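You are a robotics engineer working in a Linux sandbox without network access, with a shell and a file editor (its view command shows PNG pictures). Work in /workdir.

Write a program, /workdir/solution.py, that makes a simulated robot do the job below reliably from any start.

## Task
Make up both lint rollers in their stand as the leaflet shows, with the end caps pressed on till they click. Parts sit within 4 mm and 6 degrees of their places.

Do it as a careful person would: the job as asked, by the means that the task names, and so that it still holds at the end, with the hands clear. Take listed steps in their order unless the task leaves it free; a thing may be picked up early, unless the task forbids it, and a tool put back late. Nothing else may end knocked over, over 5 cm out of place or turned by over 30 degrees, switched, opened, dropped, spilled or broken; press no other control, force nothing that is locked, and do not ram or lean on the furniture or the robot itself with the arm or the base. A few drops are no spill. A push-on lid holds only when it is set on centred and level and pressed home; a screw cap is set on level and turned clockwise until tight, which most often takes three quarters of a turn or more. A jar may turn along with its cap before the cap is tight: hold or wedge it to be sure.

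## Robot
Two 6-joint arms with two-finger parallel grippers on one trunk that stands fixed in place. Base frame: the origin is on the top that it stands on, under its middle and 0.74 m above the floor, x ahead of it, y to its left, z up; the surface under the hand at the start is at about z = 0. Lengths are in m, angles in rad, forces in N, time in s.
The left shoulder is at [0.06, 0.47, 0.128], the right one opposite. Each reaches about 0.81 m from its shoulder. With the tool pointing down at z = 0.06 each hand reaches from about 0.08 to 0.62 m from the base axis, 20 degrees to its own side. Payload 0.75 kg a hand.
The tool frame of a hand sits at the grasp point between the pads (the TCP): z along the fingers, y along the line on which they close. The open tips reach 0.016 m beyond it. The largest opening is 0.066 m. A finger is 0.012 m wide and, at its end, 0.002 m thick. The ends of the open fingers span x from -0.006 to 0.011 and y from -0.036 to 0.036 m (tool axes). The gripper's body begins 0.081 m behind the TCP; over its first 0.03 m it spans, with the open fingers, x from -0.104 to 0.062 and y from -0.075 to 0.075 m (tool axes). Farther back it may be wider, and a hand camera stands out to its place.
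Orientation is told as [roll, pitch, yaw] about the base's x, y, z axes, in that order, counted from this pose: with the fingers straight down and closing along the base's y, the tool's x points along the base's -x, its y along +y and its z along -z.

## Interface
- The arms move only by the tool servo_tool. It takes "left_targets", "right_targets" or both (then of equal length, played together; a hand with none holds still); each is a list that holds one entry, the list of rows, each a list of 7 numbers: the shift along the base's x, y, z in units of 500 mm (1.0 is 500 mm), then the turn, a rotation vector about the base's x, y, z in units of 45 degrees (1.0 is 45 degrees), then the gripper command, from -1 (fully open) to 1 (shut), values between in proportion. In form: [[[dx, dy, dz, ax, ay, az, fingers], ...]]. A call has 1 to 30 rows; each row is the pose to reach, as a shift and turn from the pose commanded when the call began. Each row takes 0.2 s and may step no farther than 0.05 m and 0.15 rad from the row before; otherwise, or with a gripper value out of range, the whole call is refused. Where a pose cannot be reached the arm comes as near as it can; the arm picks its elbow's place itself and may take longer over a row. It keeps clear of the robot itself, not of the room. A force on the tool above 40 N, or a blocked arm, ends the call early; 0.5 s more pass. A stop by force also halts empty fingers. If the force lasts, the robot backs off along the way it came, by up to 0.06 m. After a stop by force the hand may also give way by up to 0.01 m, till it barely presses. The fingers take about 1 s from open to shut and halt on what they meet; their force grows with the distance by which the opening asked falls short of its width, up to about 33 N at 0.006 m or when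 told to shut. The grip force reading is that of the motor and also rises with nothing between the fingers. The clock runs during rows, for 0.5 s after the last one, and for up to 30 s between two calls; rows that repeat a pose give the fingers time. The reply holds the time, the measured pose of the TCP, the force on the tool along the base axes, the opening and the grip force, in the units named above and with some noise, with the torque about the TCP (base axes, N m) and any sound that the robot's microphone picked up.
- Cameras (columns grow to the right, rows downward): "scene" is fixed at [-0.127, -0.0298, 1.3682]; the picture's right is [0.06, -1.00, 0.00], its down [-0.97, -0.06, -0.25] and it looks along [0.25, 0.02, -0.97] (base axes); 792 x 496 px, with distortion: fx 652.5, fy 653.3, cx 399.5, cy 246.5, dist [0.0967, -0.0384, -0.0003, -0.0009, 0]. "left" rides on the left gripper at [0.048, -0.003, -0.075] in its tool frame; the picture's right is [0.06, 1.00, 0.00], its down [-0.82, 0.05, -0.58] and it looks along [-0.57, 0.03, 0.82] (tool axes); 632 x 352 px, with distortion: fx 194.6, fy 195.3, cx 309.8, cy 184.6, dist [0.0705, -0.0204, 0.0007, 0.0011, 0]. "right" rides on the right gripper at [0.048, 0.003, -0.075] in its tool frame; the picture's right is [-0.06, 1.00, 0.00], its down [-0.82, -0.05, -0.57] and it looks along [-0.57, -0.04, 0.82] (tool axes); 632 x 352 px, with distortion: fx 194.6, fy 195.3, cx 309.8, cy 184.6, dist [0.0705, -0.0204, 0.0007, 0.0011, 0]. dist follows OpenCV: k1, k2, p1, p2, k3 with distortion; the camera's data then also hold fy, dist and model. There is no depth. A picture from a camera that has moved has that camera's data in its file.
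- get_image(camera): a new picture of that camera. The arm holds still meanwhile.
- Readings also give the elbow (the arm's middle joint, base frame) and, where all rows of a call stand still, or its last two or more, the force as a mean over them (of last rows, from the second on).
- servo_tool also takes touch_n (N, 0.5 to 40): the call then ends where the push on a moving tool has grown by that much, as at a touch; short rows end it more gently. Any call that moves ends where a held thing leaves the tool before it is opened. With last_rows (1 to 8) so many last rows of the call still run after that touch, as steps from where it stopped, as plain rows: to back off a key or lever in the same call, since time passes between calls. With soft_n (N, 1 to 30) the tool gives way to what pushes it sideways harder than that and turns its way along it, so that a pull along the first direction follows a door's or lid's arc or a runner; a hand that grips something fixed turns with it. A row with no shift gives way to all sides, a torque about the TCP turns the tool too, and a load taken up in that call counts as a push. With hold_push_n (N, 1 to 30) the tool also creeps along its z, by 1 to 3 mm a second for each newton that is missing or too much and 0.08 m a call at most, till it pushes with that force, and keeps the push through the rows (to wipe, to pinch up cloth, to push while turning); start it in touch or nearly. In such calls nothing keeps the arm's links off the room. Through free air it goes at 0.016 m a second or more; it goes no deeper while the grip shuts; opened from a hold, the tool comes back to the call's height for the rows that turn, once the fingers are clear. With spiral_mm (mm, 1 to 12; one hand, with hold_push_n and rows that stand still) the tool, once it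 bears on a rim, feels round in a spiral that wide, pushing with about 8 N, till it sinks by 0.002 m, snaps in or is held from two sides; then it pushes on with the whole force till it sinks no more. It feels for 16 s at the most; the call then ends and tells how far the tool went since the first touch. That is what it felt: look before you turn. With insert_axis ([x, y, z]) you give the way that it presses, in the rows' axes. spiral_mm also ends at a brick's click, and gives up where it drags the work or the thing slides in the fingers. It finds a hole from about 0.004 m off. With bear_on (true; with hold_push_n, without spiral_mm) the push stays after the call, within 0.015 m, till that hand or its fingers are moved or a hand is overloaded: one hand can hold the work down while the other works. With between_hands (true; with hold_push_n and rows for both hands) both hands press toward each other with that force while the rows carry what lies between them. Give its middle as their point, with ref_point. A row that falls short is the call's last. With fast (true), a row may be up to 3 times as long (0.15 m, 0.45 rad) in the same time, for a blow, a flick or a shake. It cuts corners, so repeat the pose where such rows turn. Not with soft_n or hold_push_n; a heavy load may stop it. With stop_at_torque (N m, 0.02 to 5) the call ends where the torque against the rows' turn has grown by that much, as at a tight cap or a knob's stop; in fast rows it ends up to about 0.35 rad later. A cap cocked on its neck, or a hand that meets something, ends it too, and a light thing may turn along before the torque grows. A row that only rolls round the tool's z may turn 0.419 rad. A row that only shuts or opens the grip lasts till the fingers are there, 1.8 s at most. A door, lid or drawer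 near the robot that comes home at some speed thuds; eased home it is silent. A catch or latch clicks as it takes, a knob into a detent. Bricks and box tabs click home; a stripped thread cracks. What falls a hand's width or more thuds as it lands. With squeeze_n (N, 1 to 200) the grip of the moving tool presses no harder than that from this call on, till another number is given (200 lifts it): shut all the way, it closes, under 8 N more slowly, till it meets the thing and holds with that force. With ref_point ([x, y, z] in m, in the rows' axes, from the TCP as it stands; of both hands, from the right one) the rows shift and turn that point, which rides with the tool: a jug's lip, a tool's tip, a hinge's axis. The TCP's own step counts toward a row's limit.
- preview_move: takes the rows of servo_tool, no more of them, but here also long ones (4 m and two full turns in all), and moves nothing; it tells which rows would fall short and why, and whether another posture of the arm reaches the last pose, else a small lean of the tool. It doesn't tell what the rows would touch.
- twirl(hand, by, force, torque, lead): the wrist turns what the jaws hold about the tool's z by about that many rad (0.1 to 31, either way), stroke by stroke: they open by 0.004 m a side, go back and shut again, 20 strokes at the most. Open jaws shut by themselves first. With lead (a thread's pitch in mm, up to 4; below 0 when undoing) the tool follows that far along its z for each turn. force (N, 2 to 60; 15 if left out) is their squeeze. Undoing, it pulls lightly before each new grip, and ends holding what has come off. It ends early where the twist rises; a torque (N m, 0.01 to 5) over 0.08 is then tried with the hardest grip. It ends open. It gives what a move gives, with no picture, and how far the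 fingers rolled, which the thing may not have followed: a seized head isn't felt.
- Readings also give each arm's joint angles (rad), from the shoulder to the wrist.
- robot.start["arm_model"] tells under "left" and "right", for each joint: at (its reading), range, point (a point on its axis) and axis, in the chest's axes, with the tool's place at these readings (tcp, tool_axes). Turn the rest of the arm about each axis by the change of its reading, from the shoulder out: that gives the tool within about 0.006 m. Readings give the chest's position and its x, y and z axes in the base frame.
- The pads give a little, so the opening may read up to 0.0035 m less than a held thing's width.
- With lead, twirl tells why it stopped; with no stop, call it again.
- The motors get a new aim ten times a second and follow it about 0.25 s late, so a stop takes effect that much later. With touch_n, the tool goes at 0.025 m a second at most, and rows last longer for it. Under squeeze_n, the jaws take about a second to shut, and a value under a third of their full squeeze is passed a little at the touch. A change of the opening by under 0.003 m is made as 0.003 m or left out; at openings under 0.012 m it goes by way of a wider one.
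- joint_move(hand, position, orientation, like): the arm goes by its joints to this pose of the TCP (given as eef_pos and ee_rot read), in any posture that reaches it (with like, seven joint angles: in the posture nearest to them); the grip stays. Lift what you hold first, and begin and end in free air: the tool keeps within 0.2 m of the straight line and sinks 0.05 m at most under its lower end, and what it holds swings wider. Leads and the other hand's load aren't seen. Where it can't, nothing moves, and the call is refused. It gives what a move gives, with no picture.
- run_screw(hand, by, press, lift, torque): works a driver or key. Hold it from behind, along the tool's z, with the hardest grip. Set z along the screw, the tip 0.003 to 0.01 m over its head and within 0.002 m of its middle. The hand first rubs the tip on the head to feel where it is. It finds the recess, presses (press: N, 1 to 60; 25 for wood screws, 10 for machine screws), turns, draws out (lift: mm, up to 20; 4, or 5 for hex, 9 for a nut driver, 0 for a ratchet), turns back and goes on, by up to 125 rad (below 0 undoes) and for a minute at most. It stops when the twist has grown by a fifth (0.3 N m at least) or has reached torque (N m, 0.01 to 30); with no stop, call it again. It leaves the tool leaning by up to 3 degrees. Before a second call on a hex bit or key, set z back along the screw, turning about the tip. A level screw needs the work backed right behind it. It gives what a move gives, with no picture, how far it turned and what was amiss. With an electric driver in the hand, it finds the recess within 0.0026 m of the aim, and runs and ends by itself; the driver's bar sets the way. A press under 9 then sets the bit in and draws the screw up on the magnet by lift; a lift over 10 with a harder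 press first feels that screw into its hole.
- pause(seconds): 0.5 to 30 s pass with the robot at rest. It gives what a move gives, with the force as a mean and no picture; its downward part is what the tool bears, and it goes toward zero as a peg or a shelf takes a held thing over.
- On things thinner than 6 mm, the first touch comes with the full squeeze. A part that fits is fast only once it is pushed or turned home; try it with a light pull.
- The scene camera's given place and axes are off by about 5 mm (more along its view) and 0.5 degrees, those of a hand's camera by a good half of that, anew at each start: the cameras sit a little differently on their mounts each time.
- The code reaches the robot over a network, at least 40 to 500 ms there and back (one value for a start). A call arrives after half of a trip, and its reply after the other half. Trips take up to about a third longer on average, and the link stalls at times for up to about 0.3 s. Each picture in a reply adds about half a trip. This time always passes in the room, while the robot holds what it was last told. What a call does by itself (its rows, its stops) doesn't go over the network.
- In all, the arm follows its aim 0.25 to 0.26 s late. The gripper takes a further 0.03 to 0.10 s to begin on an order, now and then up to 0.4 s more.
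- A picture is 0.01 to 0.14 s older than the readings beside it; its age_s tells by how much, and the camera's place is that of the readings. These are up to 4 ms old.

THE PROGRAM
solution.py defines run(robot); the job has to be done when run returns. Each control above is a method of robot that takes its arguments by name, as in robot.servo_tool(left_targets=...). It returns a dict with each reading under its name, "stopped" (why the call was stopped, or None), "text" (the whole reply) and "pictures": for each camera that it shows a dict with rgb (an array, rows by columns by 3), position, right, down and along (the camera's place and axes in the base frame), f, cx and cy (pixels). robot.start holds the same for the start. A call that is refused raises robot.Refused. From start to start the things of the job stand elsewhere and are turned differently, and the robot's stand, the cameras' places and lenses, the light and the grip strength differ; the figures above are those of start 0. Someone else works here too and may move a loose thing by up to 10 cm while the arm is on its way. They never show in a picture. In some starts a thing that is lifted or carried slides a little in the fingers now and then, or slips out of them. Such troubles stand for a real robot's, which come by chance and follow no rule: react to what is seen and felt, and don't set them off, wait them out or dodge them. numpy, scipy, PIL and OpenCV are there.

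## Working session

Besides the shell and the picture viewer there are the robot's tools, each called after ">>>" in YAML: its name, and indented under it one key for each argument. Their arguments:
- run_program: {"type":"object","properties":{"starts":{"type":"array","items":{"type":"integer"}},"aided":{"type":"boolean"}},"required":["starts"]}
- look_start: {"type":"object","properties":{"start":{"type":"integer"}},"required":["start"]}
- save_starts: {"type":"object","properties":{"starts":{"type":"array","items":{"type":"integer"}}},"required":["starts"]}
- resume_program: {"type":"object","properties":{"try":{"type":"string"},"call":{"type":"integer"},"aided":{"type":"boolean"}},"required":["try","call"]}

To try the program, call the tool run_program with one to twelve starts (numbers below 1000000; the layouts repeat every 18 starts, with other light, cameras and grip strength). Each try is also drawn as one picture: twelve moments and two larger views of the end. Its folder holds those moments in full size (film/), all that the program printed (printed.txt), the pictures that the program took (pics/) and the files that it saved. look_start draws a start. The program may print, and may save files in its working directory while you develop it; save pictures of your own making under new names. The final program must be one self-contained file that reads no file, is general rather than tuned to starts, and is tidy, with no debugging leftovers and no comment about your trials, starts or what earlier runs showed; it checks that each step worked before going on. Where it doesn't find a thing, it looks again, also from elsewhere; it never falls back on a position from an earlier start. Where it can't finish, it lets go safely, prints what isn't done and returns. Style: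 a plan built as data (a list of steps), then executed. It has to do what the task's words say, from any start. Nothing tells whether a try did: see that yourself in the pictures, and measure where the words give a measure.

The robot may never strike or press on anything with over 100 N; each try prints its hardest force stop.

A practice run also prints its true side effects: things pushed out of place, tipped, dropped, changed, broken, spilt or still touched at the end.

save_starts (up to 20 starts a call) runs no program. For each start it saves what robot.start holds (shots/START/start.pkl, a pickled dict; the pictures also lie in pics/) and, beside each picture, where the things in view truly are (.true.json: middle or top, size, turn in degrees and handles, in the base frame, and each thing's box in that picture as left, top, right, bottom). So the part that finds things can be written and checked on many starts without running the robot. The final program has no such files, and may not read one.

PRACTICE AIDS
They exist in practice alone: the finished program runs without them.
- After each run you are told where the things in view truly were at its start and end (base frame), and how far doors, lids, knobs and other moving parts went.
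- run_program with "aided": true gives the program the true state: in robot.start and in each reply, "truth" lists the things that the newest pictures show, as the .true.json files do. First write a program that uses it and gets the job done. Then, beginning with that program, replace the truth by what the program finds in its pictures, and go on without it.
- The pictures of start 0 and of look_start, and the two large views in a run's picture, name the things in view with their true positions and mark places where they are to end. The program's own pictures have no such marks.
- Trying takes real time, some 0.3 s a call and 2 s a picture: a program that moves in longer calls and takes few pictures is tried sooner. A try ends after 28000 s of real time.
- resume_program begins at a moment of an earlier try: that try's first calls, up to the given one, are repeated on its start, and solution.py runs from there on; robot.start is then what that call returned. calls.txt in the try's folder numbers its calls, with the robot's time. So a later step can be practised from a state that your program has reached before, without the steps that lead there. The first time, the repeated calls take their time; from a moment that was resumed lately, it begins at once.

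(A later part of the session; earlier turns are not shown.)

View /workdir/runs/032_start227/film.png

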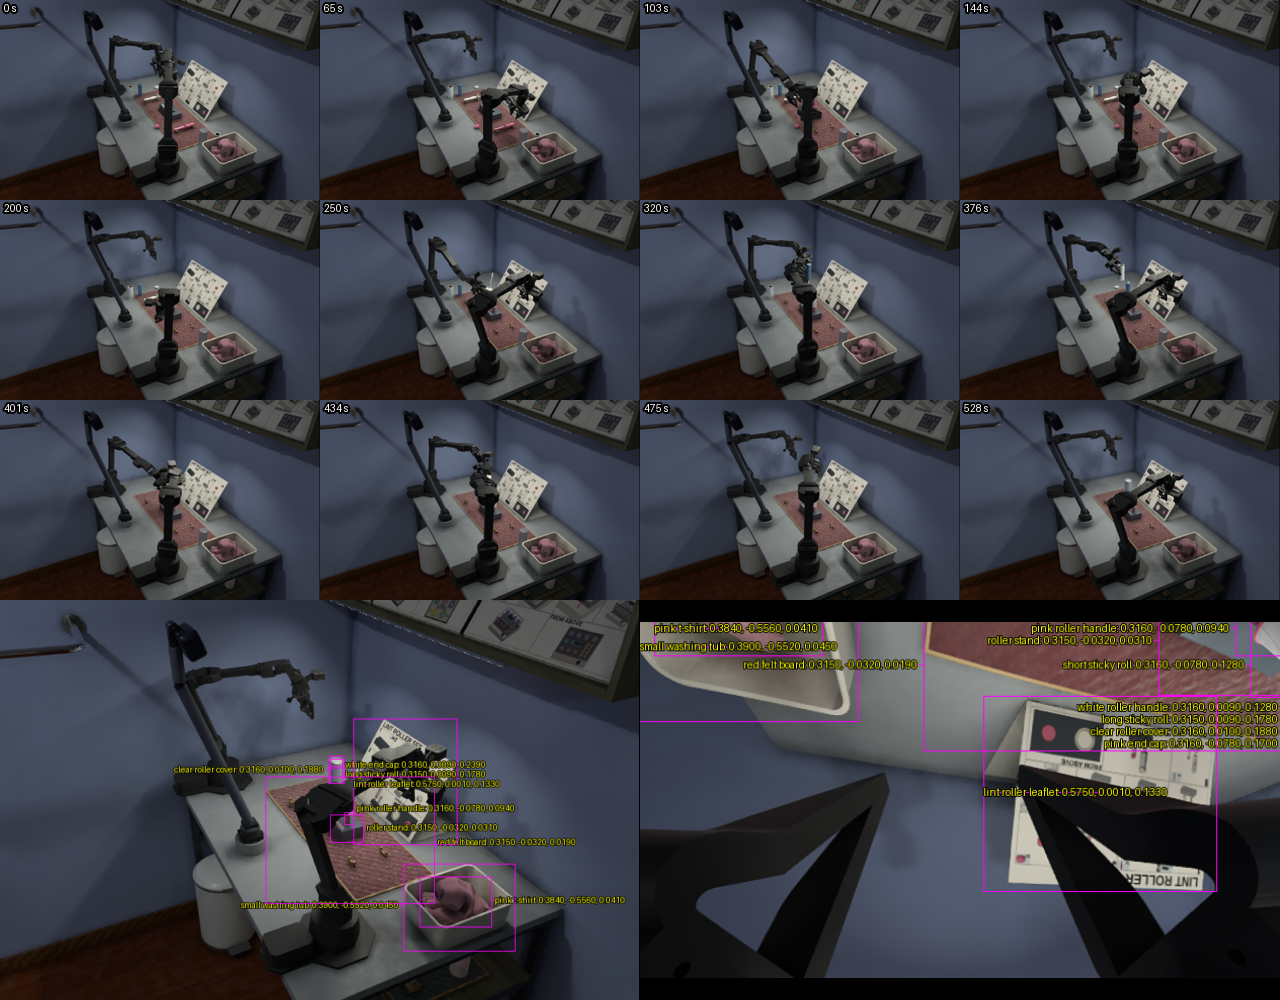

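```bash
cd /workdir && cat parts/75_bench.py
```

```text
# ---------------------------------------------------------------------------------------------
# The bench: what is known to stand where, and looking for it
# ---------------------------------------------------------------------------------------------


def post(name, T, *hull):
    return Thing(name, T, shape=Lathe([(z, radius) for *ends, radius in hull for z in ends], (), ANY, hull=hull))


TABLE = Thing("table", pose(), shape=Box([-2, -2, -1], [2, 2, 0]))
# The robot's fixed parts, and the bounds that keep its arms over its own footprint and below its head.
BODY = [post("mast", axis_pose([0, 0, 0.03], [-0.167, 0, 0.544]), (0, 570, 35)), post("foot", pose(), (0, 100, 53)),
        *(post("turret", pose(p=SHOULDER * [1, side, 0]), (0, 22, 112), (22, 160, 75)) for side in SIDES.values())]
BOUNDS = [Thing("bound", pose(), shape=Box(low, high))
          for low, high in (([-2, 0.58, -1], [2, 2, 2]), ([-2, -2, -1], [2, -0.58, 2]), ([-2, -2, 0.62], [2, 2, 2]))]
# While something has not been found, the arms stay high and near.
UNSEEN = [Thing("unseen", pose(), shape=Box([near, -0.55, -1], [2, 0.55, top]))
          for near, top in ((0.05, 0.15), (0.46, 0.28), (0.59, 2))]
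# Where the left hand looks over the bench from: place, heading and forward tilt (degrees); the right one mirrors it.
LOOKOUTS = np.array([(0.34, 0.26, 0.31, 0, 20), (0.14, 0.12, 0.31, -5, 3), (0.26, 0.12, 0.31, 0, 7),
                     (0.36, 0.22, 0.31, -75, 10), (0.36, 0.42, 0.31, -75, 0)])
# What lies in the tub and what props the leaflet up.
BULK = {"tub": Box([-0.125, -0.095, 0], [0.125, 0.095, 0.135]), "leaflet": Box([0.002, -0.21, 0], [0.1, 0.21, 0.3])}


def listed(names):
    return ", the ".join(sorted(names))


def fixtures_by(thing):
    """What stays behind where a thing is first seen: the rests under a handle, the wall behind the leaflet."""
    if thing.name.endswith("handle"):
        rest, heading = Box([-0.007, -0.022, 0], [0.007, 0.022, 0.037]), spun(2, np.arctan2(*thing.axis[1::-1]))
        places = thing.at(0.016), thing.at(thing.shape.height - 0.022)
        return [Thing("rest", shifted(heading, flat(place)), shape=rest) for place in places]
    if thing.name == "leaflet":
        return [Thing("wall", pose(p=thing.at(0)), shape=Box([0.21, -2, -1], [2, 2, 2]))]
    return []


class Bench:
    def __init__(self, robot):
        self.robot = robot
        self.found, self.fixtures, self.outlines, self.seats, self.false_alarms = {}, {}, {}, {}, set()
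        self.scene_pose, self.surveys = camera_pose(robot.start["pictures"]["scene"]), 0
        self.arms = [Arm(robot, side) for side in SIDES]
        for arm in self.arms:
            arm.find_fingers(robot.start["pictures"][arm.side])

    def other(self, arm):
        return self.arms[arm is self.arms[0]]

    @property
    def board(self):
        return self.found["board"]

    @property
    def stand(self):
        return self.found["stand"]

    @property
    def ground(self):
        return [TABLE, self.board]

    @property
    def loose(self):
        return [thing for thing in self.found.values() if thing is not self.board and not thing.parent]

    @property
    def things(self):
        return self.along_with(self.found.values())

    def along_with(self, things):
        """The things with all that belongs to them, and the robot's fixed parts."""
        bulk = [Thing(thing.name, pose(), thing, BULK[thing.name]) for thing in things if thing.name in BULK]
        return [*things, *bulk, *sum(self.fixtures.values(), []), *BODY]

    def obstacles(self, *but):
        unseen = UNSEEN if len(self.found) < len(SHAPES) else []
        return [thing for thing in (*BOUNDS, TABLE, *self.things, *unseen) if thing not in but]

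    def go(self, arm, joints, wary=False):
        """Brings an arm to joint angles, by a detour where it refuses the straight way. If wary, it looks before the
        last stretch whether things are still where they were."""
        if np.abs(joints - arm.joints).max() < 0.03:
            return
        other = self.other(arm)
        obstacles = [*self.obstacles(arm.held), as_obstacle(other, other.joints)]
        for detour in (False, True, True, True):
            path = [arm.joints, *route(arm, joints, obstacles, detour)]
            with suppress(Refusal):
                arm.follow(path[1:-1])
                if wary:
                    stretch = length((path[-2] - joints) * SWEEP)
                    arm.follow([joints + (path[-2] - joints) * 0.08 / stretch] if stretch > 0.11 else [])
                    self.check()
                return arm.follow([joints])
        raise Trouble(f"the {arm.side} arm refuses every way")

    def park(self, arm):
        self.go(arm, parked(arm))

    def picture(self, camera):
        return self.robot.get_image(camera=camera)["pictures"][camera]

    def glance(self, arm, picture=None):
        view = arm.view_of(picture or self.picture(arm.side))
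        view.robot_balls = self.other(arm).balls()
        return view

    def look(self, arm):
        view = self.glance(arm)
        was = view.T  # dev
        landmarks = [thing for name, thing in self.found.items() if not thing.parent and name not in ("tub", "cover")]
        if not arm.learn_from([view], landmarks, self.things):
            arm.learn_from([view], [thing for thing in landmarks if thing is not self.stand], self.things)
        note("look", arm.side, difference(view.T, was) * 1e3, view.placed, [np.round(support([view], t, self.things), 2).tolist() for t in (self.board, self.stand)])  # dev
        return view

    def overview(self, picture=None):
        view = View(picture or self.picture("scene"))
        centres, radii = map(np.concatenate, zip(*(arm.balls() for arm in self.arms)))
        view.T, view.placed, view.robot_balls = self.scene_pose, True, (centres, radii + 0.015)
        return view

    def tour(self, arm, scatter):
        """Views of the bench from an arm's lookouts, or from near them; a hand that is not free looks from its rest."""
        lookouts = LOOKOUTS + scatter * random.uniform(-1, 1, LOOKOUTS.shape) * [0.04, 0.05, 0.01, 25, 10]
        *places, headings, tilts = (lookouts * [1, SIDES[arm.side], 1, SIDES[arm.side] * DEG, DEG]).T
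        tools = shifted(spun(2, headings) @ spun(1, np.pi - tilts), np.transpose(places))
        joints, costs = rate(arm, tools[:, None], WIDEST, self.obstacles())
        views = []
        for lookout in (*joints[0, (costs[0] < 5) & (arm.held is None), 0], parked(arm)):
            self.go(arm, lookout)
            views.append(self.glance(arm))
        return views

    def find_board(self, scene, tours):
        """Finds the board roughly by its colour, then by where the hands' views of it put the two shoulders."""
        images = {view: against_ground(view, BODY, None) for view in (scene, *sum(tours, []))}
        for _, rough in candidates(images, "board", *RESTS["board"], None):
            arms = [arm.adrift(0.025) for arm in self.arms]
            if all(arm.learn_from(views, [Thing("board", rough)], BODY) for arm, views in zip(arms, tours)):
                left, right = (flat(arm.base[:3, 3]) for arm in arms)
                trunk = pose(rot(swing(Y, left - right)), (left + right) / 2) @ pose(p=-X * SHOULDER)
                self.found["board"] = Thing("board", inv(trunk) @ rough)
                return self.place_scene(scene, [self.board])

    def place_scene(self, scene, landmarks):
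        pivot = apply(inv(scene.T), self.board.at(0))
        Fit([scene], landmarks, [Loose(scene, (4 + 5 * length(pivot)) * MM, 0.6 * DEG, pivot)], self.things).best_of(3)
        self.scene_pose = scene.T

    def place(self, scene, tours):
        """Brings the views into one frame by the board; tells whether that worked."""
        if not self.found:
            self.find_board(scene, tours)
        return self.found and all(arm.learn_from(views, [self.board], self.things)
                                  for arm, views in zip(self.arms, tours))

    def gone(self, views, things):
        """The names of those of the things that the views do not show where they were."""
        def amiss(thing):
            share, count = likeness([view for view in views if view.placed], thing, self.things)
            if share < 0.45 and count > 30: note("low", thing.name, share, count)  # dev
            return count > 30 and share < 0.3

        return {thing.name for thing in things if amiss(thing)}

    def moved(self, scene, *close_views):
        """The names of the things that have left their places since the last survey."""
        missing = {name for name, outline in self.outlines.items() if vanished(outline, scene, self.things)}
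        return missing - self.false_alarms | self.gone(close_views, [self.stand])

    def check(self, *close_views):
        moved = self.moved(self.overview(), *close_views)
        if moved:
            raise Trouble(f"the {listed(moved)} has been moved")

    def search(self, scene, views, lost):
        """Looks for the lost things in the views; gives the names of those that it does not find."""
        def sure():
            return [thing for thing in self.found.values()
                    if not any(thing.rides_on(self.found.get(name)) for name in lost)]

        for name in [name for name in RESTS if name in lost]:
            known, last_seen = self.along_with(sure()), self.found[name] if name in self.outlines else None
            thing = locate([scene, *views], name, known, self.board, last_seen)
            if not thing and name in self.seats:
                thing = dropped_into(self.seats[name], [scene, *views], known)
            if thing:
                note("found", name, thing.at(0) * 1e3, thing.axis, sorted(round(r[0], 2) for r in locate.results)[::-1][:5])  # dev
                if name == "stand" and thing.T[:, 0] @ self.found.get(name, thing).T[:, 0] < 0:
                    thing.T = thing.T @ spun(2, np.pi)
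                self.fixtures.setdefault(name, fixtures_by(thing))
                entry = self.found.setdefault(name, thing)
                entry.T, entry.parent = thing.T, thing.parent
                lost = lost - {name}
            if thing and name not in PARTS:
                self.place_scene(scene, sure())
        return lost

    def survey(self, lost):
        """Looks over the bench till the lost things are found, each time from other places."""
        for _ in range(5):
            for arm in self.arms[::-1]:
                self.park(arm)
            tours, scene = [self.tour(arm, min(self.surveys, 1)) for arm in self.arms], self.overview()
            self.surveys += 1
            if self.place(scene, tours):
                views = sum(tours, [])
                lost = self.search(scene, views, lost - {"board"} | self.gone([scene, *views], self.loose))
                if lost <= BULK.keys() & self.found:
                    self.outlines = {thing.name: Outline(scene, thing, self.things) for thing in self.loose}
                    return
        raise Trouble(f"the {listed(lost or {'board'})} cannot be found")

    def look_again(self, lost):
        """Sees what can be seen from where the hands are, so as not to brush what has moved; then surveys."""
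        scene, views = self.overview(), [self.look(arm) for arm in self.arms]
        were = {name: self.found[name].at(0) for name in self.moved(scene, *views)}
        lost = lost.union(were)
        if lost:
            self.search(scene, views, lost)
            self.survey(lost)
        self.false_alarms |= {name for name, was in were.items() if length(self.found[name].at(0) - was) < 6 * MM}
```

```bash
cd /workdir && cat parts/80_work.py
```

```text
# ---------------------------------------------------------------------------------------------
# The work
# ---------------------------------------------------------------------------------------------

# Heights count up from the bottom of the hole: where the part's foot meets what it goes onto, where it ends, and where
# on its way it has to get over a collar.
Step = namedtuple("Step", "part hole onto mouth seat collar clicks", defaults=[None, False])
PLAN = [
    Step("pink handle", "TRAVEL", None, Stand.depth, 0.0),
    Step("short roll", "TRAVEL", "pink handle", 0.146, 0.080),
    Step("pink cap", "TRAVEL", "pink handle", 0.155, 0.146, clicks=True),
    Step("white handle", "HOME", None, Stand.depth, 0.0),
    Step("spool", "HOME", "white handle", 0.224, 0.112),
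    Step("long roll", "HOME", "spool", 0.214, 0.112),
    Step("white cap", "HOME", "white handle", 0.224, 0.215, clicks=True),
    Step("cover", "HOME", "white cap", 0.231, 0.107, collar=0.113),
]
SEATED = 0.0027     # how far over its seat a part that is home may seem to be
TRIES = 7


class Fitting:
    """One step of the plan, with what it takes to get over mishaps."""

    def __init__(self, bench, step):
        self.bench, self.step, self.part = bench, step, bench.found[step.part]
        self.roller = [bench.found[done.part] for done in PLAN[:PLAN.index(step)] if done.hole == step.hole]
        self.beneath, self.carrier = [bench.stand, *self.roller], [*self.roller, bench.stand][0]
        self.arm, self.travel = bench.arms[0], step.mouth - step.seat
        self.origin, self.goes, self.sits = None, 0, False
        bench.seats = {step.part: Thing(step.part, self.guide @ pose(p=Z * step.seat))}
        bench.seats[step.part].attach(self.carrier)
        bench.false_alarms.clear()
        for arm in bench.arms:
            arm.sounds.clear()

    @property
    def watcher(self):
        return self.bench.other(self.arm)

    @property
    def hole(self):
        return self.bench.stand.world @ pose(p=[0, Stand.holes[self.step.hole][0], Stand.height - Stand.depth])

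    @property
    def seat(self):
        return self.hole @ pose(p=Z * self.step.seat)

    @property
    def guide(self):
        """The frame along whose z the part has to slide on."""
        if not self.roller:
            return self.hole
        handle, onto = self.roller[0].world, self.bench.found[self.step.onto]
        return handle @ pose(p=flat(apply(inv(handle), onto.at(onto.shape.height))))

    @property
    def foot(self):
        return apply(inv(self.guide), self.part.at(0))

    @property
    def clicked(self):
        return any("snap" in sound or "click" in sound for arm in self.bench.arms for sound in arm.sounds)

    @property
    def done(self):
        return self.sits and (self.clicked or not self.step.clicks)

    def obstacles(self, arm):
        """What an arm has to give room while it handles the part."""
        other = self.bench.other(arm)
        return [*self.bench.obstacles(self.part, *self.beneath, *self.bench.ground), as_obstacle(other, parked(other))]

    # Seeing

    def tell_ends(self):
        """Looks into both ends of a part that lies on its side, to tell which of them is the closed one."""
        bench, part, views = self.bench, self.part, []
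        for end in (part.at(0), part.at(part.shape.height)):
            options = [(arm, *viewpoints(arm, end, 0.15, 35, [end - part.middle], [
                *self.obstacles(arm), part, *self.beneath, *bench.ground])) for arm in bench.arms]
            arm, joints, costs = min(options, key=lambda option: option[2].min())
            with suppress(Trouble):
                bench.park(bench.other(arm))
                arm.set_grip(WIDEST)
                bench.go(arm, cheapest(joints, costs, "there is nowhere to look from"))
                views.append(bench.look(arm))
        fit_resting(views, part, bench.things, bench.board, [2 * MM])
        turn_right_way(views, part, bench.things)

    def sight(self, scales):
        """Looks where the resting part is now."""
        part, view, was = self.part, self.bench.look(self.arm), self.part.middle
        spread = np.array([[2, 2, 0.4], [0.6, 0.6, 3 * length(flat(part.axis))]]) * [[MM], [DEG]]
        best_fit([view], part, self.bench.things, [spread * scale for scale in scales], Z * part.shape.height / 2)
        share = likeness([view], part, self.bench.things)[0]
        note("sight", part.name, (part.middle - was) * 1e3, part.axis, share)  # dev
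        snap("sight " + part.name, [view], [part], self.bench.things)  # dev
        if share < 0.38 - 0.02 * self.arm.setbacks or length(part.middle - was) > 8 * MM:
            raise Trouble(f"the {part.name} is not where it was")

    def measure(self, scales=(1,)):
        """Sees with both hands' cameras how the part and the roller under it stand."""
        bench, arm, part, roller = self.bench, self.arm, self.part, self.roller
        views = [bench.look(self.watcher), bench.look(arm)]
        views[1].attach(arm.hand)
        was = part.T  # dev
        pivot = Z * inv(part.T)[2, 3] if arm.held else Z * part.shape.height / 2
        spread = np.array([[2, 0.7, 2], [1.2, 3.5, 1.2]] if arm.held else [[1, 1, 2], [1, 1, 0]]) * [[MM], [DEG]]
        best_fit(views, part, bench.things, [spread * scale for scale in scales], pivot)
        if likeness(views, part, bench.things)[0] < 0.45:
            note("WIDER", likeness(views, part, bench.things))  # dev
            best_fit(views, part, bench.things, [spread * scale for scale in (0.3, 2, 3, 4, 6)], pivot)
        for each in roller[1:]:
            each.T = pose(p=Z * each.T[2, 3])
        loose = [Loose(bench.stand, LEVEL * 0.5 * MM, Z * 0.3 * DEG)]
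        loose += [Loose(handle, LEVEL * 0.3 * MM, LEVEL * 1.3 * DEG, Z * 0.02) for handle in roller[:1]]
        Fit(views, self.beneath, loose, bench.things).search()
        loose += [Loose(each, LEVEL * 0.5 * MM, LEVEL * 0.2 * DEG, Z * each.shape.height / 2) for each in roller[1:]]
        loose += [Loose(part, *spread, pivot), *(Loose(frame, 0.8 * MM, 0.15 * DEG) for frame in (views[0], arm.hand))]
        Fit(views, [part, *self.beneath, bench.board], loose, bench.things).refine()
        self.coarse = self.foot  # dev
        if roller and self.foot[2] > self.step.mouth - 3 * MM:
            close_ups = [view.narrowed(apply(self.guide, Z * (self.step.mouth - 0.01)), 0.045) for view in views]
            Fit(close_ups, roller, [Loose(roller[0], 0, LEVEL * 0.6 * DEG, Z * 0.02)], bench.things).best_of(2)
        note("measure", part.name, "foot", self.foot * 1e3, "tilt", swing(self.guide[:3, 2], part.axis)[:2] / DEG, "change", difference(part.T, was) * 1e3, "like", *[likeness(views, t, bench.things)[0] for t in (part, *self.beneath)], [np.round(support([v], part, bench.things), 2).tolist() for v in views], "handle", *[x for t in roller[:1] for x in (apply(inv(self.hole), t.at(0)) * 1e3, t.axis[:2] / DEG)])  # dev
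        snap("measure " + part.name, views[::-1], [part, *roller, bench.stand], bench.things)  # dev
        if likeness(views, part, bench.things)[0] < 0.25:
            raise Trouble(f"the {part.name} does not show where it should")
        return views

    # Handling

    def best_transfer(self, part, seat, travel, any_grip=False):
        ground, beneath = self.bench.ground, self.beneath
        if part.parent:
            ground, beneath = ground + beneath, []
        ways = [plan_transfer(arm, part, seat, travel, self.obstacles(arm), ground, beneath, any_grip)
                for arm in self.bench.arms]
        return min(filter(None, ways), key=first, default=None)

    def free_places(self):
        """Poses in which the part can rest on the board with room round it, upright ones first."""
        bench, part, balls = self.bench, self.part, self.part.shape.balls()
        for k in [0] * 100 + [-1] * 300:
            place = [*random.uniform(-1, 1, 2) * Board.half, Board.height]
            seat = bench.board.world @ shifted(random.choice(SPINS), place) @ RESTS[part.name][k].pose
            room = gap((apply(seat, balls[:, :3])[None], balls[:, 3]), bench.obstacles(part, *bench.ground))
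            if room > 0.02 and not astride(Thing(part.name, seat), bench.board):
                yield seat

    def take(self):
        bench, part = self.bench, self.part
        bench.check()
        if abs(part.axis[2]) < 0.5 and part.name in (*CAPS, "cover"):
            self.tell_ends()
        way = self.best_transfer(part, self.seat, self.travel)
        if not way:
            self.move_clear()
            raise Trouble(f"the {part.name} had to be laid where it can be gripped")
        if way.reverse:
            part.T = part.T @ reversal(part)
        self.pick_up(way)

    def move_clear(self):
        """Moves the part, by any grip, to where and how it can be taken for fitting."""
        for place in self.free_places():
            handy = self.best_transfer(Thing(self.part.name, place), self.seat, self.travel)
            way = handy and handy.cost < 8 and self.best_transfer(self.part, place, LIFT, any_grip=True)
            if way:
                self.pick_up(way)
                return self.set_down([place])
        raise Trouble(f"no hand can get at the {self.part.name}")

    def take_hold(self, way):
        bench, part = self.bench, self.part
        note("plan", part.name, way.arm.side, way.cost, "slope", np.arcsin(-way.grip[2, 2]) / DEG, "h", way.grip[2, 3] * 1e3, way.joints)  # dev
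        arm = self.arm = way.arm
        bench.park(self.watcher)
        arm.set_grip(opening_for(part))
        bench.go(arm, way.joints, wary=True)
        self.sight((1, 3))
        arm.glide(backed(part.world @ way.grip, 6 * MM), 6 * MM)
        self.sight((1,))
        arm.settle(part.world @ way.grip, 1.2 * MM)
        note("at grip", difference(arm.hand.T, part.world @ way.grip) * 1e3)  # dev
        arm.set_grip(0, GRIPS[part.name].squeeze)
        width = 2 * part.shape.radius_at(min(way.grip[2, 3], part.shape.height - 2 * MM))
        if abs(width - 2 * MM - arm.opening) > 3.5 * MM:
            raise Trouble(f"the fingers missed the {part.name}")
        arm.hold(part)
        bench.outlines.pop(part.name, None)
        self.sits = False

    def pick_up(self, way):
        self.take_hold(way)
        self.origin, self.goes = self.part.world, 0
        self.arm.glide(shifted(self.arm.hand.T, Z * LIFT), 6 * MM)

    def tool_for(self, guide, height):
        """The pose of the tool that has the part on the z axis of guide, with its foot at a height."""
        foot = self.part.at(0)
        upright = turned(self.arm.hand.T, swing(self.part.axis, guide[:3, 2]), foot)
        return shifted(upright, apply(guide, Z * height) - foot)

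    def watch(self, way):
        """Brings the other hand to watch from the side, clear of the joint angles that the working arm is to pass."""
        bench, arm = self.bench, self.arm
        mouth, side = apply(self.guide, Z * (self.step.mouth + 0.005)), arm.hand.T[:3, 1]
        joints, costs = viewpoints(self.watcher, mouth, 0.17, 15 if self.roller else 40, [side, -side],
                                   [*bench.obstacles(), as_obstacle(arm, way)])
        self.watcher.set_grip(WIDEST)
        bench.go(self.watcher, cheapest(joints, costs, "there is nowhere to watch from"), wary=True)
        bench.check(*self.measure((1, 2, 4)))

    def bring(self):
        """Carries the part to over its place."""
        bench, arm, travel = self.bench, self.arm, self.travel
        self.goes += 1
        room = self.obstacles(arm), [*bench.ground, *self.beneath]
        way = plan_give(arm, self.seat, travel, *room)
        bench.park(self.watcher)
        bench.go(arm, way[0], wary=True)
        self.watch(way)
        way_on = ways_down(self.tool_for(self.hole, self.step.seat), travel)[None]
        cheapest(*rate(arm, way_on, opening_for(self.part), *room, 2 * SLACK), f"the {self.part.name} has slid")

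    def take_again(self):
        """Takes a fresh hold of a part that is on the roller, but may not be home."""
        way = self.best_transfer(self.part, self.seat, self.travel)
        if not way:
            raise Trouble(f"no hand can get at the {self.part.name}")
        self.take_hold(way)
        self.watch(self.arm.reach(ways_down(self.arm.hand.T, 0)))

    def start_on(self, mouth):
        """Lines the part up just over a mouth and lowers it a little; where it catches, lifts it and aims anew."""
        arm = self.arm
        for aside in (0 * X, 0 * X, *spokes(5)[[0, 2, 4, 1, 3]] * self.goes * 1.2 * MM):
            for _ in range(3):
                arm.settle(shifted(self.tool_for(self.guide, mouth + 4 * MM), aside), 0.7 * MM, self.part.T[:3, 3])
                self.measure()
                if length(flat(self.part.at(0) - aside - apply(self.guide, Z * mouth))) < 1.1 * MM:
                    break
            arm.glide(shifted(self.tool_for(self.guide, mouth - 7 * MM), aside), 1.5 * MM)
            self.measure()
            if self.foot[2] < mouth - 3.3 * MM and length(flat(self.foot)) < 4 * MM or self.clicked:
                return
            note("CAUGHT")  # dev
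            self.lift_to(mouth + 7 * MM)
        raise Trouble(f"the {self.part.name} does not start on")

    def lift_to(self, height):
        self.arm.glide(shifted(self.arm.hand.T, Z * max(height - self.foot[2], 0)), 3 * MM)

    def slide_to(self, end):
        for _ in range(9):
            height = max(self.foot[2] - 0.03, end - 2 * MM)
            self.arm.glide(self.tool_for(self.hole, height), 3 * MM)
            note("slide", self.foot * 1e3, height)  # dev
            if self.foot[2] > height + 4 * MM or height < end:
                self.measure((1, 2))
                if self.foot[2] < end + SEATED:
                    return
        raise Trouble(f"the {self.part.name} does not slide home")

    def slide_home(self):
        if self.step.collar:
            self.slide_to(self.step.collar + 8 * MM)
            self.start_on(self.step.collar)
        else:
            self.slide_to(self.step.seat)

    def press_home(self):
        for force in (10, 15, 20, 25):
            if not self.clicked:
                self.arm.push(-Z * force, self.part.middle)
                note("pushed", force, self.clicked)  # dev

    def open_hand(self):
        self.arm.set_grip(opening_for(self.part))
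        self.arm.glide(backed(self.arm.hand.T, STANDOFF), 8 * MM)

    def let_go(self):
        """Leaves the part on the roller, and sees that it sits in its place."""
        part, seat = self.part, self.step.seat
        if self.arm.held:
            self.arm.release()
        part.T = self.guide @ pose(p=Z * seat)
        self.open_hand()
        views = self.measure((1, 2))
        off = self.foot - Z * seat
        if likeness(views, part, self.bench.things)[0] < 0.4 or length(off) > 5 * MM or off[2] > SEATED:
            raise Trouble(f"the {part.name} does not sit in its place")
        part.T, self.sits = shifted(part.T, -Z * off), True
        part.attach(self.carrier)

    def put_back(self):
        """Sets the part down where it was taken from, unless the stand is there by now."""
        self.set_down([self.origin] if self.bench.stand.distance(self.origin[:3, 3]) > self.part.shape.radius else [])

    def set_down(self, places):
        """Sets the part down in the first of these poses that can be reached, or else where there is room."""
        bench, arm = self.bench, self.arm
        for seat in (*places, *self.free_places()):
            with suppress(Trouble):
                way = plan_give(arm, seat, LIFT, [*self.obstacles(arm), *self.beneath], bench.ground)
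                break
        else:
            raise Trouble(f"there is nowhere to set the {self.part.name} down")
        bench.park(self.watcher)
        bench.go(arm, way[0])
        bench.look(arm)
        arm.glide(self.tool_for(seat, 0), 4 * MM)
        arm.release().T = seat
        self.open_hand()

    def attempt(self):
        if self.arm.held and self.goes >= 2:
            self.put_back()
        if not self.part.parent:
            self.take()
        if self.arm.held:
            self.bring()
            self.start_on(self.step.mouth)
        elif not self.done:
            self.take_again()
        if self.arm.held:
            (self.press_home if self.step.clicks else self.slide_home)()
            self.let_go()
        if not self.done:
            raise Trouble(f"the {self.part.name} has not clicked")

    def get_clear(self):
        """Gets the hand clear of the work after a mishap."""
        arm, part = self.arm, self.part
        with suppress(Trouble):
            arm.wait()
        over_roller = length(flat(self.foot)) < 0.015 and self.foot[2] < self.step.mouth + 0.012
        with suppress(Trouble):
            if part.rides_on(self.bench.stand):
                arm.glide(shifted(arm.hand.T, Z * HOVER), 6 * MM)
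            elif over_roller and arm.held and not self.clicked:
                self.lift_to(self.step.mouth + HOVER)
            elif over_roller:
                self.let_go()
            elif not arm.held and part.distance(arm.hand.T[:3, 3]) < 0.02:
                self.open_hand()

    def carry_out(self):
        try:
            for setbacks in range(TRIES):
                self.arm.setbacks = self.watcher.setbacks = setbacks
                try:
                    if setbacks:
                        self.bench.look_again(set() if self.part.parent else {self.part.name})
                    return self.attempt()
                except Trouble as trouble:
                    print(f"Fitting the {self.part.name}: {trouble}.")
                    note("TROUBLE", trouble)  # dev
                    self.get_clear()
            raise Trouble(f"the {self.part.name} could not be fitted")
        finally:
            if self.arm.held:
                self.put_back()


def run(robot):
    bench, to_do = Bench(robot), list(PLAN)
    try:
        bench.survey(set(SHAPES))
        while to_do:
            Fitting(bench, to_do[0]).carry_out()
            to_do.pop(0)
        print("Both rollers are made up.")
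    except Trouble as trouble:
        print(f"Stopped, as {trouble}. Not fitted: {', '.join(step.part for step in to_do)}.")
    for arm in bench.arms:
        with suppress(Trouble):
            bench.park(arm)
```

>>> run_program:
  starts: [228,229,230,231,232,233]

```text
start 228: the program ran to its end; ended at 783 s after 401 calls; force stops 0; side effects: none; picture: runs/033_start228/film.png
truly, at the start (base frame, m): pink roller handle middle [0.313, -0.181, 0.03], turned -90.0 degrees; short sticky roll middle [0.188, -0.191, 0.04], turned 103.0 degrees; white roller handle middle [0.317, 0.219, 0.037], turned -90.0 degrees; blue spool middle [0.278, 0.361, 0.059], turned -147.0 degrees; long sticky roll middle [0.326, 0.283, 0.058], turned -99.0 degrees; clear roller cover middle [0.442, -0.313, 0.073], turned 28.0 degrees; pink end cap middle [0.359, -0.368, 0.008], turned -35.0 degrees; white end cap middle [0.188, 0.051, 0.016], turned -59.0 degrees; roller stand middle [0.315, 0.018, 0.031], turned -90.0 degrees; red felt board middle [0.315, 0.018, 0.019], turned -90.0 degrees; lint roller leaflet middle [0.585, 0.018, 0.133], turned -90.0 degrees; pink t-shirt middle [0.384, -0.506, 0.041], its own corners (two of the hem, then the upper outer ends) [[0.465, -0.51, 0.006], [0.379, -0.529, 0.006], [0.364, -0.424, 0.015], [0.442, -0.565, 0.01]], the middle of its top edge [0.289, -0.453, 0.006], 16% lying open; small washing tub middle [0.39, -0.502, 0.045], turned 90.0 degrees
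truly, at the end (base frame, m): pink roller handle middle [0.315, -0.028, 0.094], turned -85.0 degrees; short sticky roll middle [0.315, -0.028, 0.128], turned 136.0 degrees; white roller handle middle [0.317, 0.219, 0.037], turned -90.0 degrees; blue spool middle [0.278, 0.361, 0.059], turned -147.0 degrees; long sticky roll middle [0.326, 0.283, 0.058], turned -99.0 degrees; clear roller cover middle [0.442, -0.313, 0.073], turned 28.0 degrees; pink end cap middle [0.404, -0.382, 0.008], turned -38.0 degrees; white end cap middle [0.188, 0.051, 0.016], turned -59.0 degrees; pink t-shirt middle [0.384, -0.506, 0.041], its own corners (two of the hem, then the upper outer ends) [[0.465, -0.51, 0.006], [0.379, -0.529, 0.006], [0.364, -0.424, 0.015], [0.442, -0.565, 0.01]], the middle of its top edge [0.289, -0.453, 0.006], 16% lying open; small washing tub middle [0.39, -0.502, 0.045], turned 90.0 degrees; roller stand middle [0.315, 0.018, 0.031], turned -90.0 degrees; lint roller leaflet middle [0.585, 0.018, 0.133], turned -90.0 degrees; red felt board middle [0.315, 0.018, 0.019], turned -90.0 degrees
Fitting the pink cap: the pink cap is not where it was.
Fitting the pink cap: no hand can get at the pink cap.
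Fitting the pink cap: no hand can get at the pink cap.
Fitting the pink cap: no hand can get at the pink cap.
Fitting the pink cap: no hand can get at the pink cap.
Fitting the pink cap: no hand can get at the pink cap.
Fitting the pink cap: no hand can get at the pink cap.
Stopped, as the pink cap could not be fitted. Not fitted: pink cap, white handle, spool, long roll, white cap, cover.

start 229: the program ran to its end; ended at 573 s after 430 calls; force stops 0; side effects: none; picture: runs/033_start229/film.png
truly, at the start (base frame, m): pink roller handle middle [0.263, -0.231, 0.03], turned -90.0 degrees; short sticky roll middle [0.213, -0.3, 0.04], turned -105.0 degrees; white roller handle middle [0.267, 0.169, 0.037], turned -90.0 degrees; blue spool middle [0.306, 0.349, 0.051], turned 164.0 degrees; long sticky roll middle [0.376, 0.305, 0.058], turned 70.0 degrees; clear roller cover middle [0.146, -0.086, 0.073], turned 143.0 degrees; pink end cap middle [0.106, -0.216, 0.008], turned 120.0 degrees; white end cap middle [0.17, 0.281, 0.016], turned 154.0 degrees; roller stand middle [0.265, -0.032, 0.031], turned -90.0 degrees; red felt board middle [0.265, -0.032, 0.019], turned -90.0 degrees; lint roller leaflet middle [0.526, -0.017, 0.133], turned -88.0 degrees
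truly, at the end (base frame, m): pink roller handle middle [0.266, -0.078, 0.094], turned -19.0 degrees; short sticky roll middle [0.266, -0.078, 0.128], turned -157.0 degrees; white roller handle middle [0.265, 0.009, 0.128], turned -160.0 degrees; blue spool middle [0.265, 0.009, 0.179], turned 70.0 degrees; long sticky roll middle [0.265, 0.008, 0.178], turned -27.0 degrees; clear roller cover middle [0.264, 0.009, 0.188], turned 172.0 degrees; pink end cap middle [0.266, -0.078, 0.17], turned 133.0 degrees; white end cap middle [0.265, 0.009, 0.239], turned 63.0 degrees; pink t-shirt middle [0.334, -0.556, 0.041], its own corners (two of the hem, then the upper outer ends) [[0.415, -0.56, 0.006], [0.329, -0.579, 0.006], [0.314, -0.474, 0.015], [0.392, -0.615, 0.01]], the middle of its top edge [0.239, -0.503, 0.006], 16% lying open; small washing tub middle [0.34, -0.552, 0.045], turned 90.0 degrees; lint roller leaflet middle [0.526, -0.017, 0.133], turned -88.0 degrees; roller stand middle [0.265, -0.032, 0.031], turned -90.0 degrees; red felt board middle [0.265, -0.032, 0.019], turned -90.0 degrees
Both rollers are made up.

start 230: the program ran to its end; ended at 1001 s after 685 calls; force stops 0; side effects: none; picture: runs/033_start230/film.png
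truly, at the start (base frame, m): pink roller handle middle [0.212, -0.181, 0.03], turned -90.0 degrees; short sticky roll middle [0.222, -0.254, 0.04], turned -11.0 degrees; white roller handle middle [0.217, 0.219, 0.037], turned -90.0 degrees; blue spool middle [0.291, 0.309, 0.059], turned -43.0 degrees; long sticky roll middle [0.312, 0.456, 0.02], turned -179.0 degrees; clear roller cover middle [0.1, -0.021, 0.073], turned 11.0 degrees; pink end cap middle [0.34, -0.32, 0.016], turned -179.0 degrees; white end cap middle [0.099, 0.068, 0.016], turned 93.0 degrees; pink t-shirt middle [0.284, -0.506, 0.041], its own corners (two of the hem, then the upper outer ends) [[0.365, -0.51, 0.006], [0.279, -0.529, 0.006], [0.263, -0.424, 0.015], [0.342, -0.565, 0.01]], the middle of its top edge [0.189, -0.453, 0.006], 16% lying open; small washing tub middle [0.29, -0.502, 0.045], turned 90.0 degrees; roller stand middle [0.215, 0.018, 0.031], turned -90.0 degrees; red felt board middle [0.215, 0.018, 0.019], turned -90.0 degrees; lint roller leaflet middle [0.482, -0.04, 0.133], turned -89.0 degrees
truly, at the end (base frame, m): pink roller handle middle [0.215, -0.028, 0.094], turned 6.0 degrees; short sticky roll middle [0.215, -0.028, 0.128], turned 64.0 degrees; white roller handle middle [0.215, 0.06, 0.128], turned -160.0 degrees; blue spool middle [0.215, 0.06, 0.179], turned -119.0 degrees; long sticky roll middle [0.308, 0.457, 0.019], turned -179.0 degrees; clear roller cover middle [0.1, -0.021, 0.073], turned 11.0 degrees; pink end cap middle [0.215, -0.028, 0.17], turned -74.0 degrees; white end cap middle [0.099, 0.068, 0.016], turned 93.0 degrees; pink t-shirt middle [0.284, -0.506, 0.041], its own corners (two of the hem, then the upper outer ends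) [[0.365, -0.51, 0.006], [0.279, -0.529, 0.006], [0.263, -0.424, 0.015], [0.342, -0.565, 0.01]], the middle of its top edge [0.189, -0.453, 0.006], 16% lying open; small washing tub middle [0.29, -0.502, 0.045], turned 90.0 degrees; lint roller leaflet middle [0.482, -0.04, 0.133], turned -89.0 degrees
Fitting the long roll: the stand has been moved.
Fitting the long roll: the stand has been moved.
Fitting the long roll: the stand cannot be found.
Fitting the long roll: the stand has been moved.
Fitting the long roll: the stand cannot be found.
Fitting the long roll: the stand has been moved.
Fitting the long roll: the stand cannot be found.
Stopped, as the long roll could not be fitted. Not fitted: long roll, white cap, cover.

start 231: the program ran to its end; ended at 585 s after 510 calls; force stops 0; side effects: none; picture: runs/033_start231/film.png
truly, at the start (base frame, m): pink roller handle middle [0.263, -0.231, 0.03], turned -90.0 degrees; short sticky roll middle [0.273, -0.325, 0.04], turned -19.0 degrees; white roller handle middle [0.267, 0.169, 0.037], turned -90.0 degrees; blue spool middle [0.41, 0.345, 0.051], turned -128.0 degrees; long sticky roll middle [0.126, 0.074, 0.058], turned -155.0 degrees; clear roller cover middle [0.327, -0.413, 0.065], turned -38.0 degrees; pink end cap middle [0.325, -0.315, 0.016], turned 175.0 degrees; white end cap middle [0.421, 0.273, 0.012], turned 128.0 degrees; roller stand middle [0.265, -0.032, 0.031], turned -90.0 degrees; red felt board middle [0.265, -0.032, 0.019], turned -90.0 degrees; lint roller leaflet middle [0.53, -0.056, 0.133], turned -90.0 degrees; pink t-shirt middle [0.334, -0.556, 0.041], its own corners (two of the hem, then the upper outer ends) [[0.415, -0.56, 0.006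], [0.329, -0.579, 0.006], [0.314, -0.474, 0.015], [0.392, -0.615, 0.01]], the middle of its top edge [0.239, -0.503, 0.006], 16% lying open; small washing tub middle [0.34, -0.552, 0.045], turned 90.0 degrees
truly, at the end (base frame, m): pink roller handle middle [0.265, -0.077, 0.094], turned -54.0 degrees; short sticky roll middle [0.265, -0.077, 0.128], turned 72.0 degrees; white roller handle middle [0.265, 0.009, 0.128], turned -158.0 degrees; long sticky roll middle [0.265, 0.01, 0.178], turned 165.0 degrees; clear roller cover middle [0.266, 0.009, 0.188], turned 80.0 degrees; pink end cap middle [0.265, -0.077, 0.17], turned -52.0 degrees; white end cap middle [0.265, 0.009, 0.239], turned 58.0 degrees; pink t-shirt middle [0.334, -0.556, 0.041], its own corners (two of the hem, then the upper outer ends) [[0.415, -0.56, 0.006], [0.329, -0.579, 0.006], [0.314, -0.474, 0.015], [0.392, -0.615, 0.01]], the middle of its top edge [0.239, -0.503, 0.006], 16% lying open; small washing tub middle [0.34, -0.552, 0.045], turned 90.0 degrees; lint roller leaflet middle [0.53, -0.056, 0.133], turned -90.0 degrees; roller stand middle [0.265, -0.032, 0.031], turned -90.0 degrees
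Fitting the pink cap: the pink cap is not where it was.
Both rollers are made up.

start 232: the program ran to its end; ended at 790 s after 614 calls; force stops 0; side effects: none; picture: runs/033_start232/film.png
truly, at the start (base frame, m): pink roller handle middle [0.362, -0.181, 0.03], turned -90.0 degrees; short sticky roll middle [0.347, -0.313, 0.04], turned 178.0 degrees; white roller handle middle [0.367, 0.219, 0.037], turned -90.0 degrees; blue spool middle [0.273, 0.122, 0.059], turned -109.0 degrees; long sticky roll middle [0.146, 0.027, 0.019], turned -84.0 degrees; clear roller cover middle [0.246, -0.223, 0.073], turned -177.0 degrees; pink end cap middle [0.255, -0.079, 0.016], turned -73.0 degrees; white end cap middle [0.41, 0.328, 0.016], turned 137.0 degrees; roller stand middle [0.365, 0.018, 0.031], turned -90.0 degrees; red felt board middle [0.365, 0.018, 0.019], turned -90.0 degrees; lint roller leaflet middle [0.626, 0.024, 0.133], turned -88.0 degrees
truly, at the end (base frame, m): pink roller handle middle [0.365, -0.027, 0.094], turned -27.0 degrees; short sticky roll middle [0.364, -0.028, 0.128], turned 82.0 degrees; white roller handle middle [0.365, 0.061, 0.128], turned 154.0 degrees; blue spool middle [0.365, 0.061, 0.179], turned -168.0 degrees; long sticky roll middle [0.365, 0.06, 0.178], turned -47.0 degrees; clear roller cover middle [0.364, 0.061, 0.188], turned -87.0 degrees; pink end cap middle [0.365, -0.027, 0.17], turned -92.0 degrees; white end cap middle [0.365, 0.061, 0.239], turned 60.0 degrees; pink t-shirt middle [0.434, -0.506, 0.041], its own corners (two of the hem, then the upper outer ends) [[0.515, -0.51, 0.006], [0.429, -0.529, 0.006], [0.413, -0.424, 0.015], [0.492, -0.565, 0.01]], the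 middle of its top edge [0.339, -0.453, 0.006], 16% lying open; small washing tub middle [0.44, -0.502, 0.045], turned 90.0 degrees; roller stand middle [0.365, 0.019, 0.031], turned -90.0 degrees; red felt board middle [0.365, 0.018, 0.019], turned -90.0 degrees
Fitting the cover: a move of the left arm was refused: it found no way there; nothing moved.
Fitting the cover: the cover does not show where it should.
Fitting the cover: the cover is not where it was.
Both rollers are made up.

start 233: the program ran to its end; ended at 566 s after 468 calls; force stops 0; side effects: none; picture: runs/033_start233/film.png
truly, at the start (base frame, m): pink roller handle middle [0.262, -0.181, 0.03], turned -90.0 degrees; short sticky roll middle [0.26, -0.281, 0.04], turned 104.0 degrees; white roller handle middle [0.267, 0.219, 0.037], turned -90.0 degrees; blue spool middle [0.222, 0.346, 0.059], turned 152.0 degrees; long sticky roll middle [0.141, 0.083, 0.058], turned 114.0 degrees; clear roller cover middle [0.278, -0.37, 0.065], turned 111.0 degrees; pink end cap middle [0.141, -0.191, 0.016], turned 0.0 degrees; white end cap middle [0.306, 0.328, 0.016], turned 59.0 degrees; roller stand middle [0.265, 0.018, 0.031], turned -90.0 degrees; red felt board middle [0.265, 0.018, 0.019], turned -90.0 degrees; lint roller leaflet middle [0.535, 0.018, 0.133], turned -90.0 degrees; pink t-shirt middle [0.334, -0.506, 0.041], its own corners (two of the hem, then the upper outer ends) [[0.415, -0.51, 0.006], [0.329, -0.529, 0.006], [0.313, -0.424, 0.015], [0.392, -0.565, 0.01]], the middle of its top edge [0.239, -0.453, 0.006], 16% lying open; small washing tub middle [0.34, -0.502, 0.045], turned 90.0 degrees
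truly, at the end (base frame, m): pink roller handle middle [0.265, -0.028, 0.094], turned -53.0 degrees; short sticky roll middle [0.265, -0.029, 0.128], turned 164.0 degrees; white roller handle middle [0.265, 0.059, 0.128], turned -175.0 degrees; long sticky roll middle [0.266, 0.058, 0.178], turned 96.0 degrees; clear roller cover middle [0.265, 0.06, 0.188], turned -116.0 degrees; pink end cap middle [0.265, -0.028, 0.17], turned 44.0 degrees; white end cap middle [0.265, 0.059, 0.239], turned -34.0 degrees; pink t-shirt middle [0.334, -0.506, 0.041], its own corners (two of the hem, then the upper outer ends) [[0.415, -0.51, 0.006], [0.329, -0.529, 0.006], [0.313, -0.424, 0.015], [0.392, -0.565, 0.01]], the middle of its top edge [0.239, -0.453, 0.006], 16% lying open; small washing tub middle [0.34, -0.502, 0.045], turned 90.0 degrees; lint roller leaflet middle [0.535, 0.018, 0.133], turned -90.0 degrees; roller stand middle [0.265, 0.018, 0.031], turned -90.0 degrees
Both rollers are made up.
```

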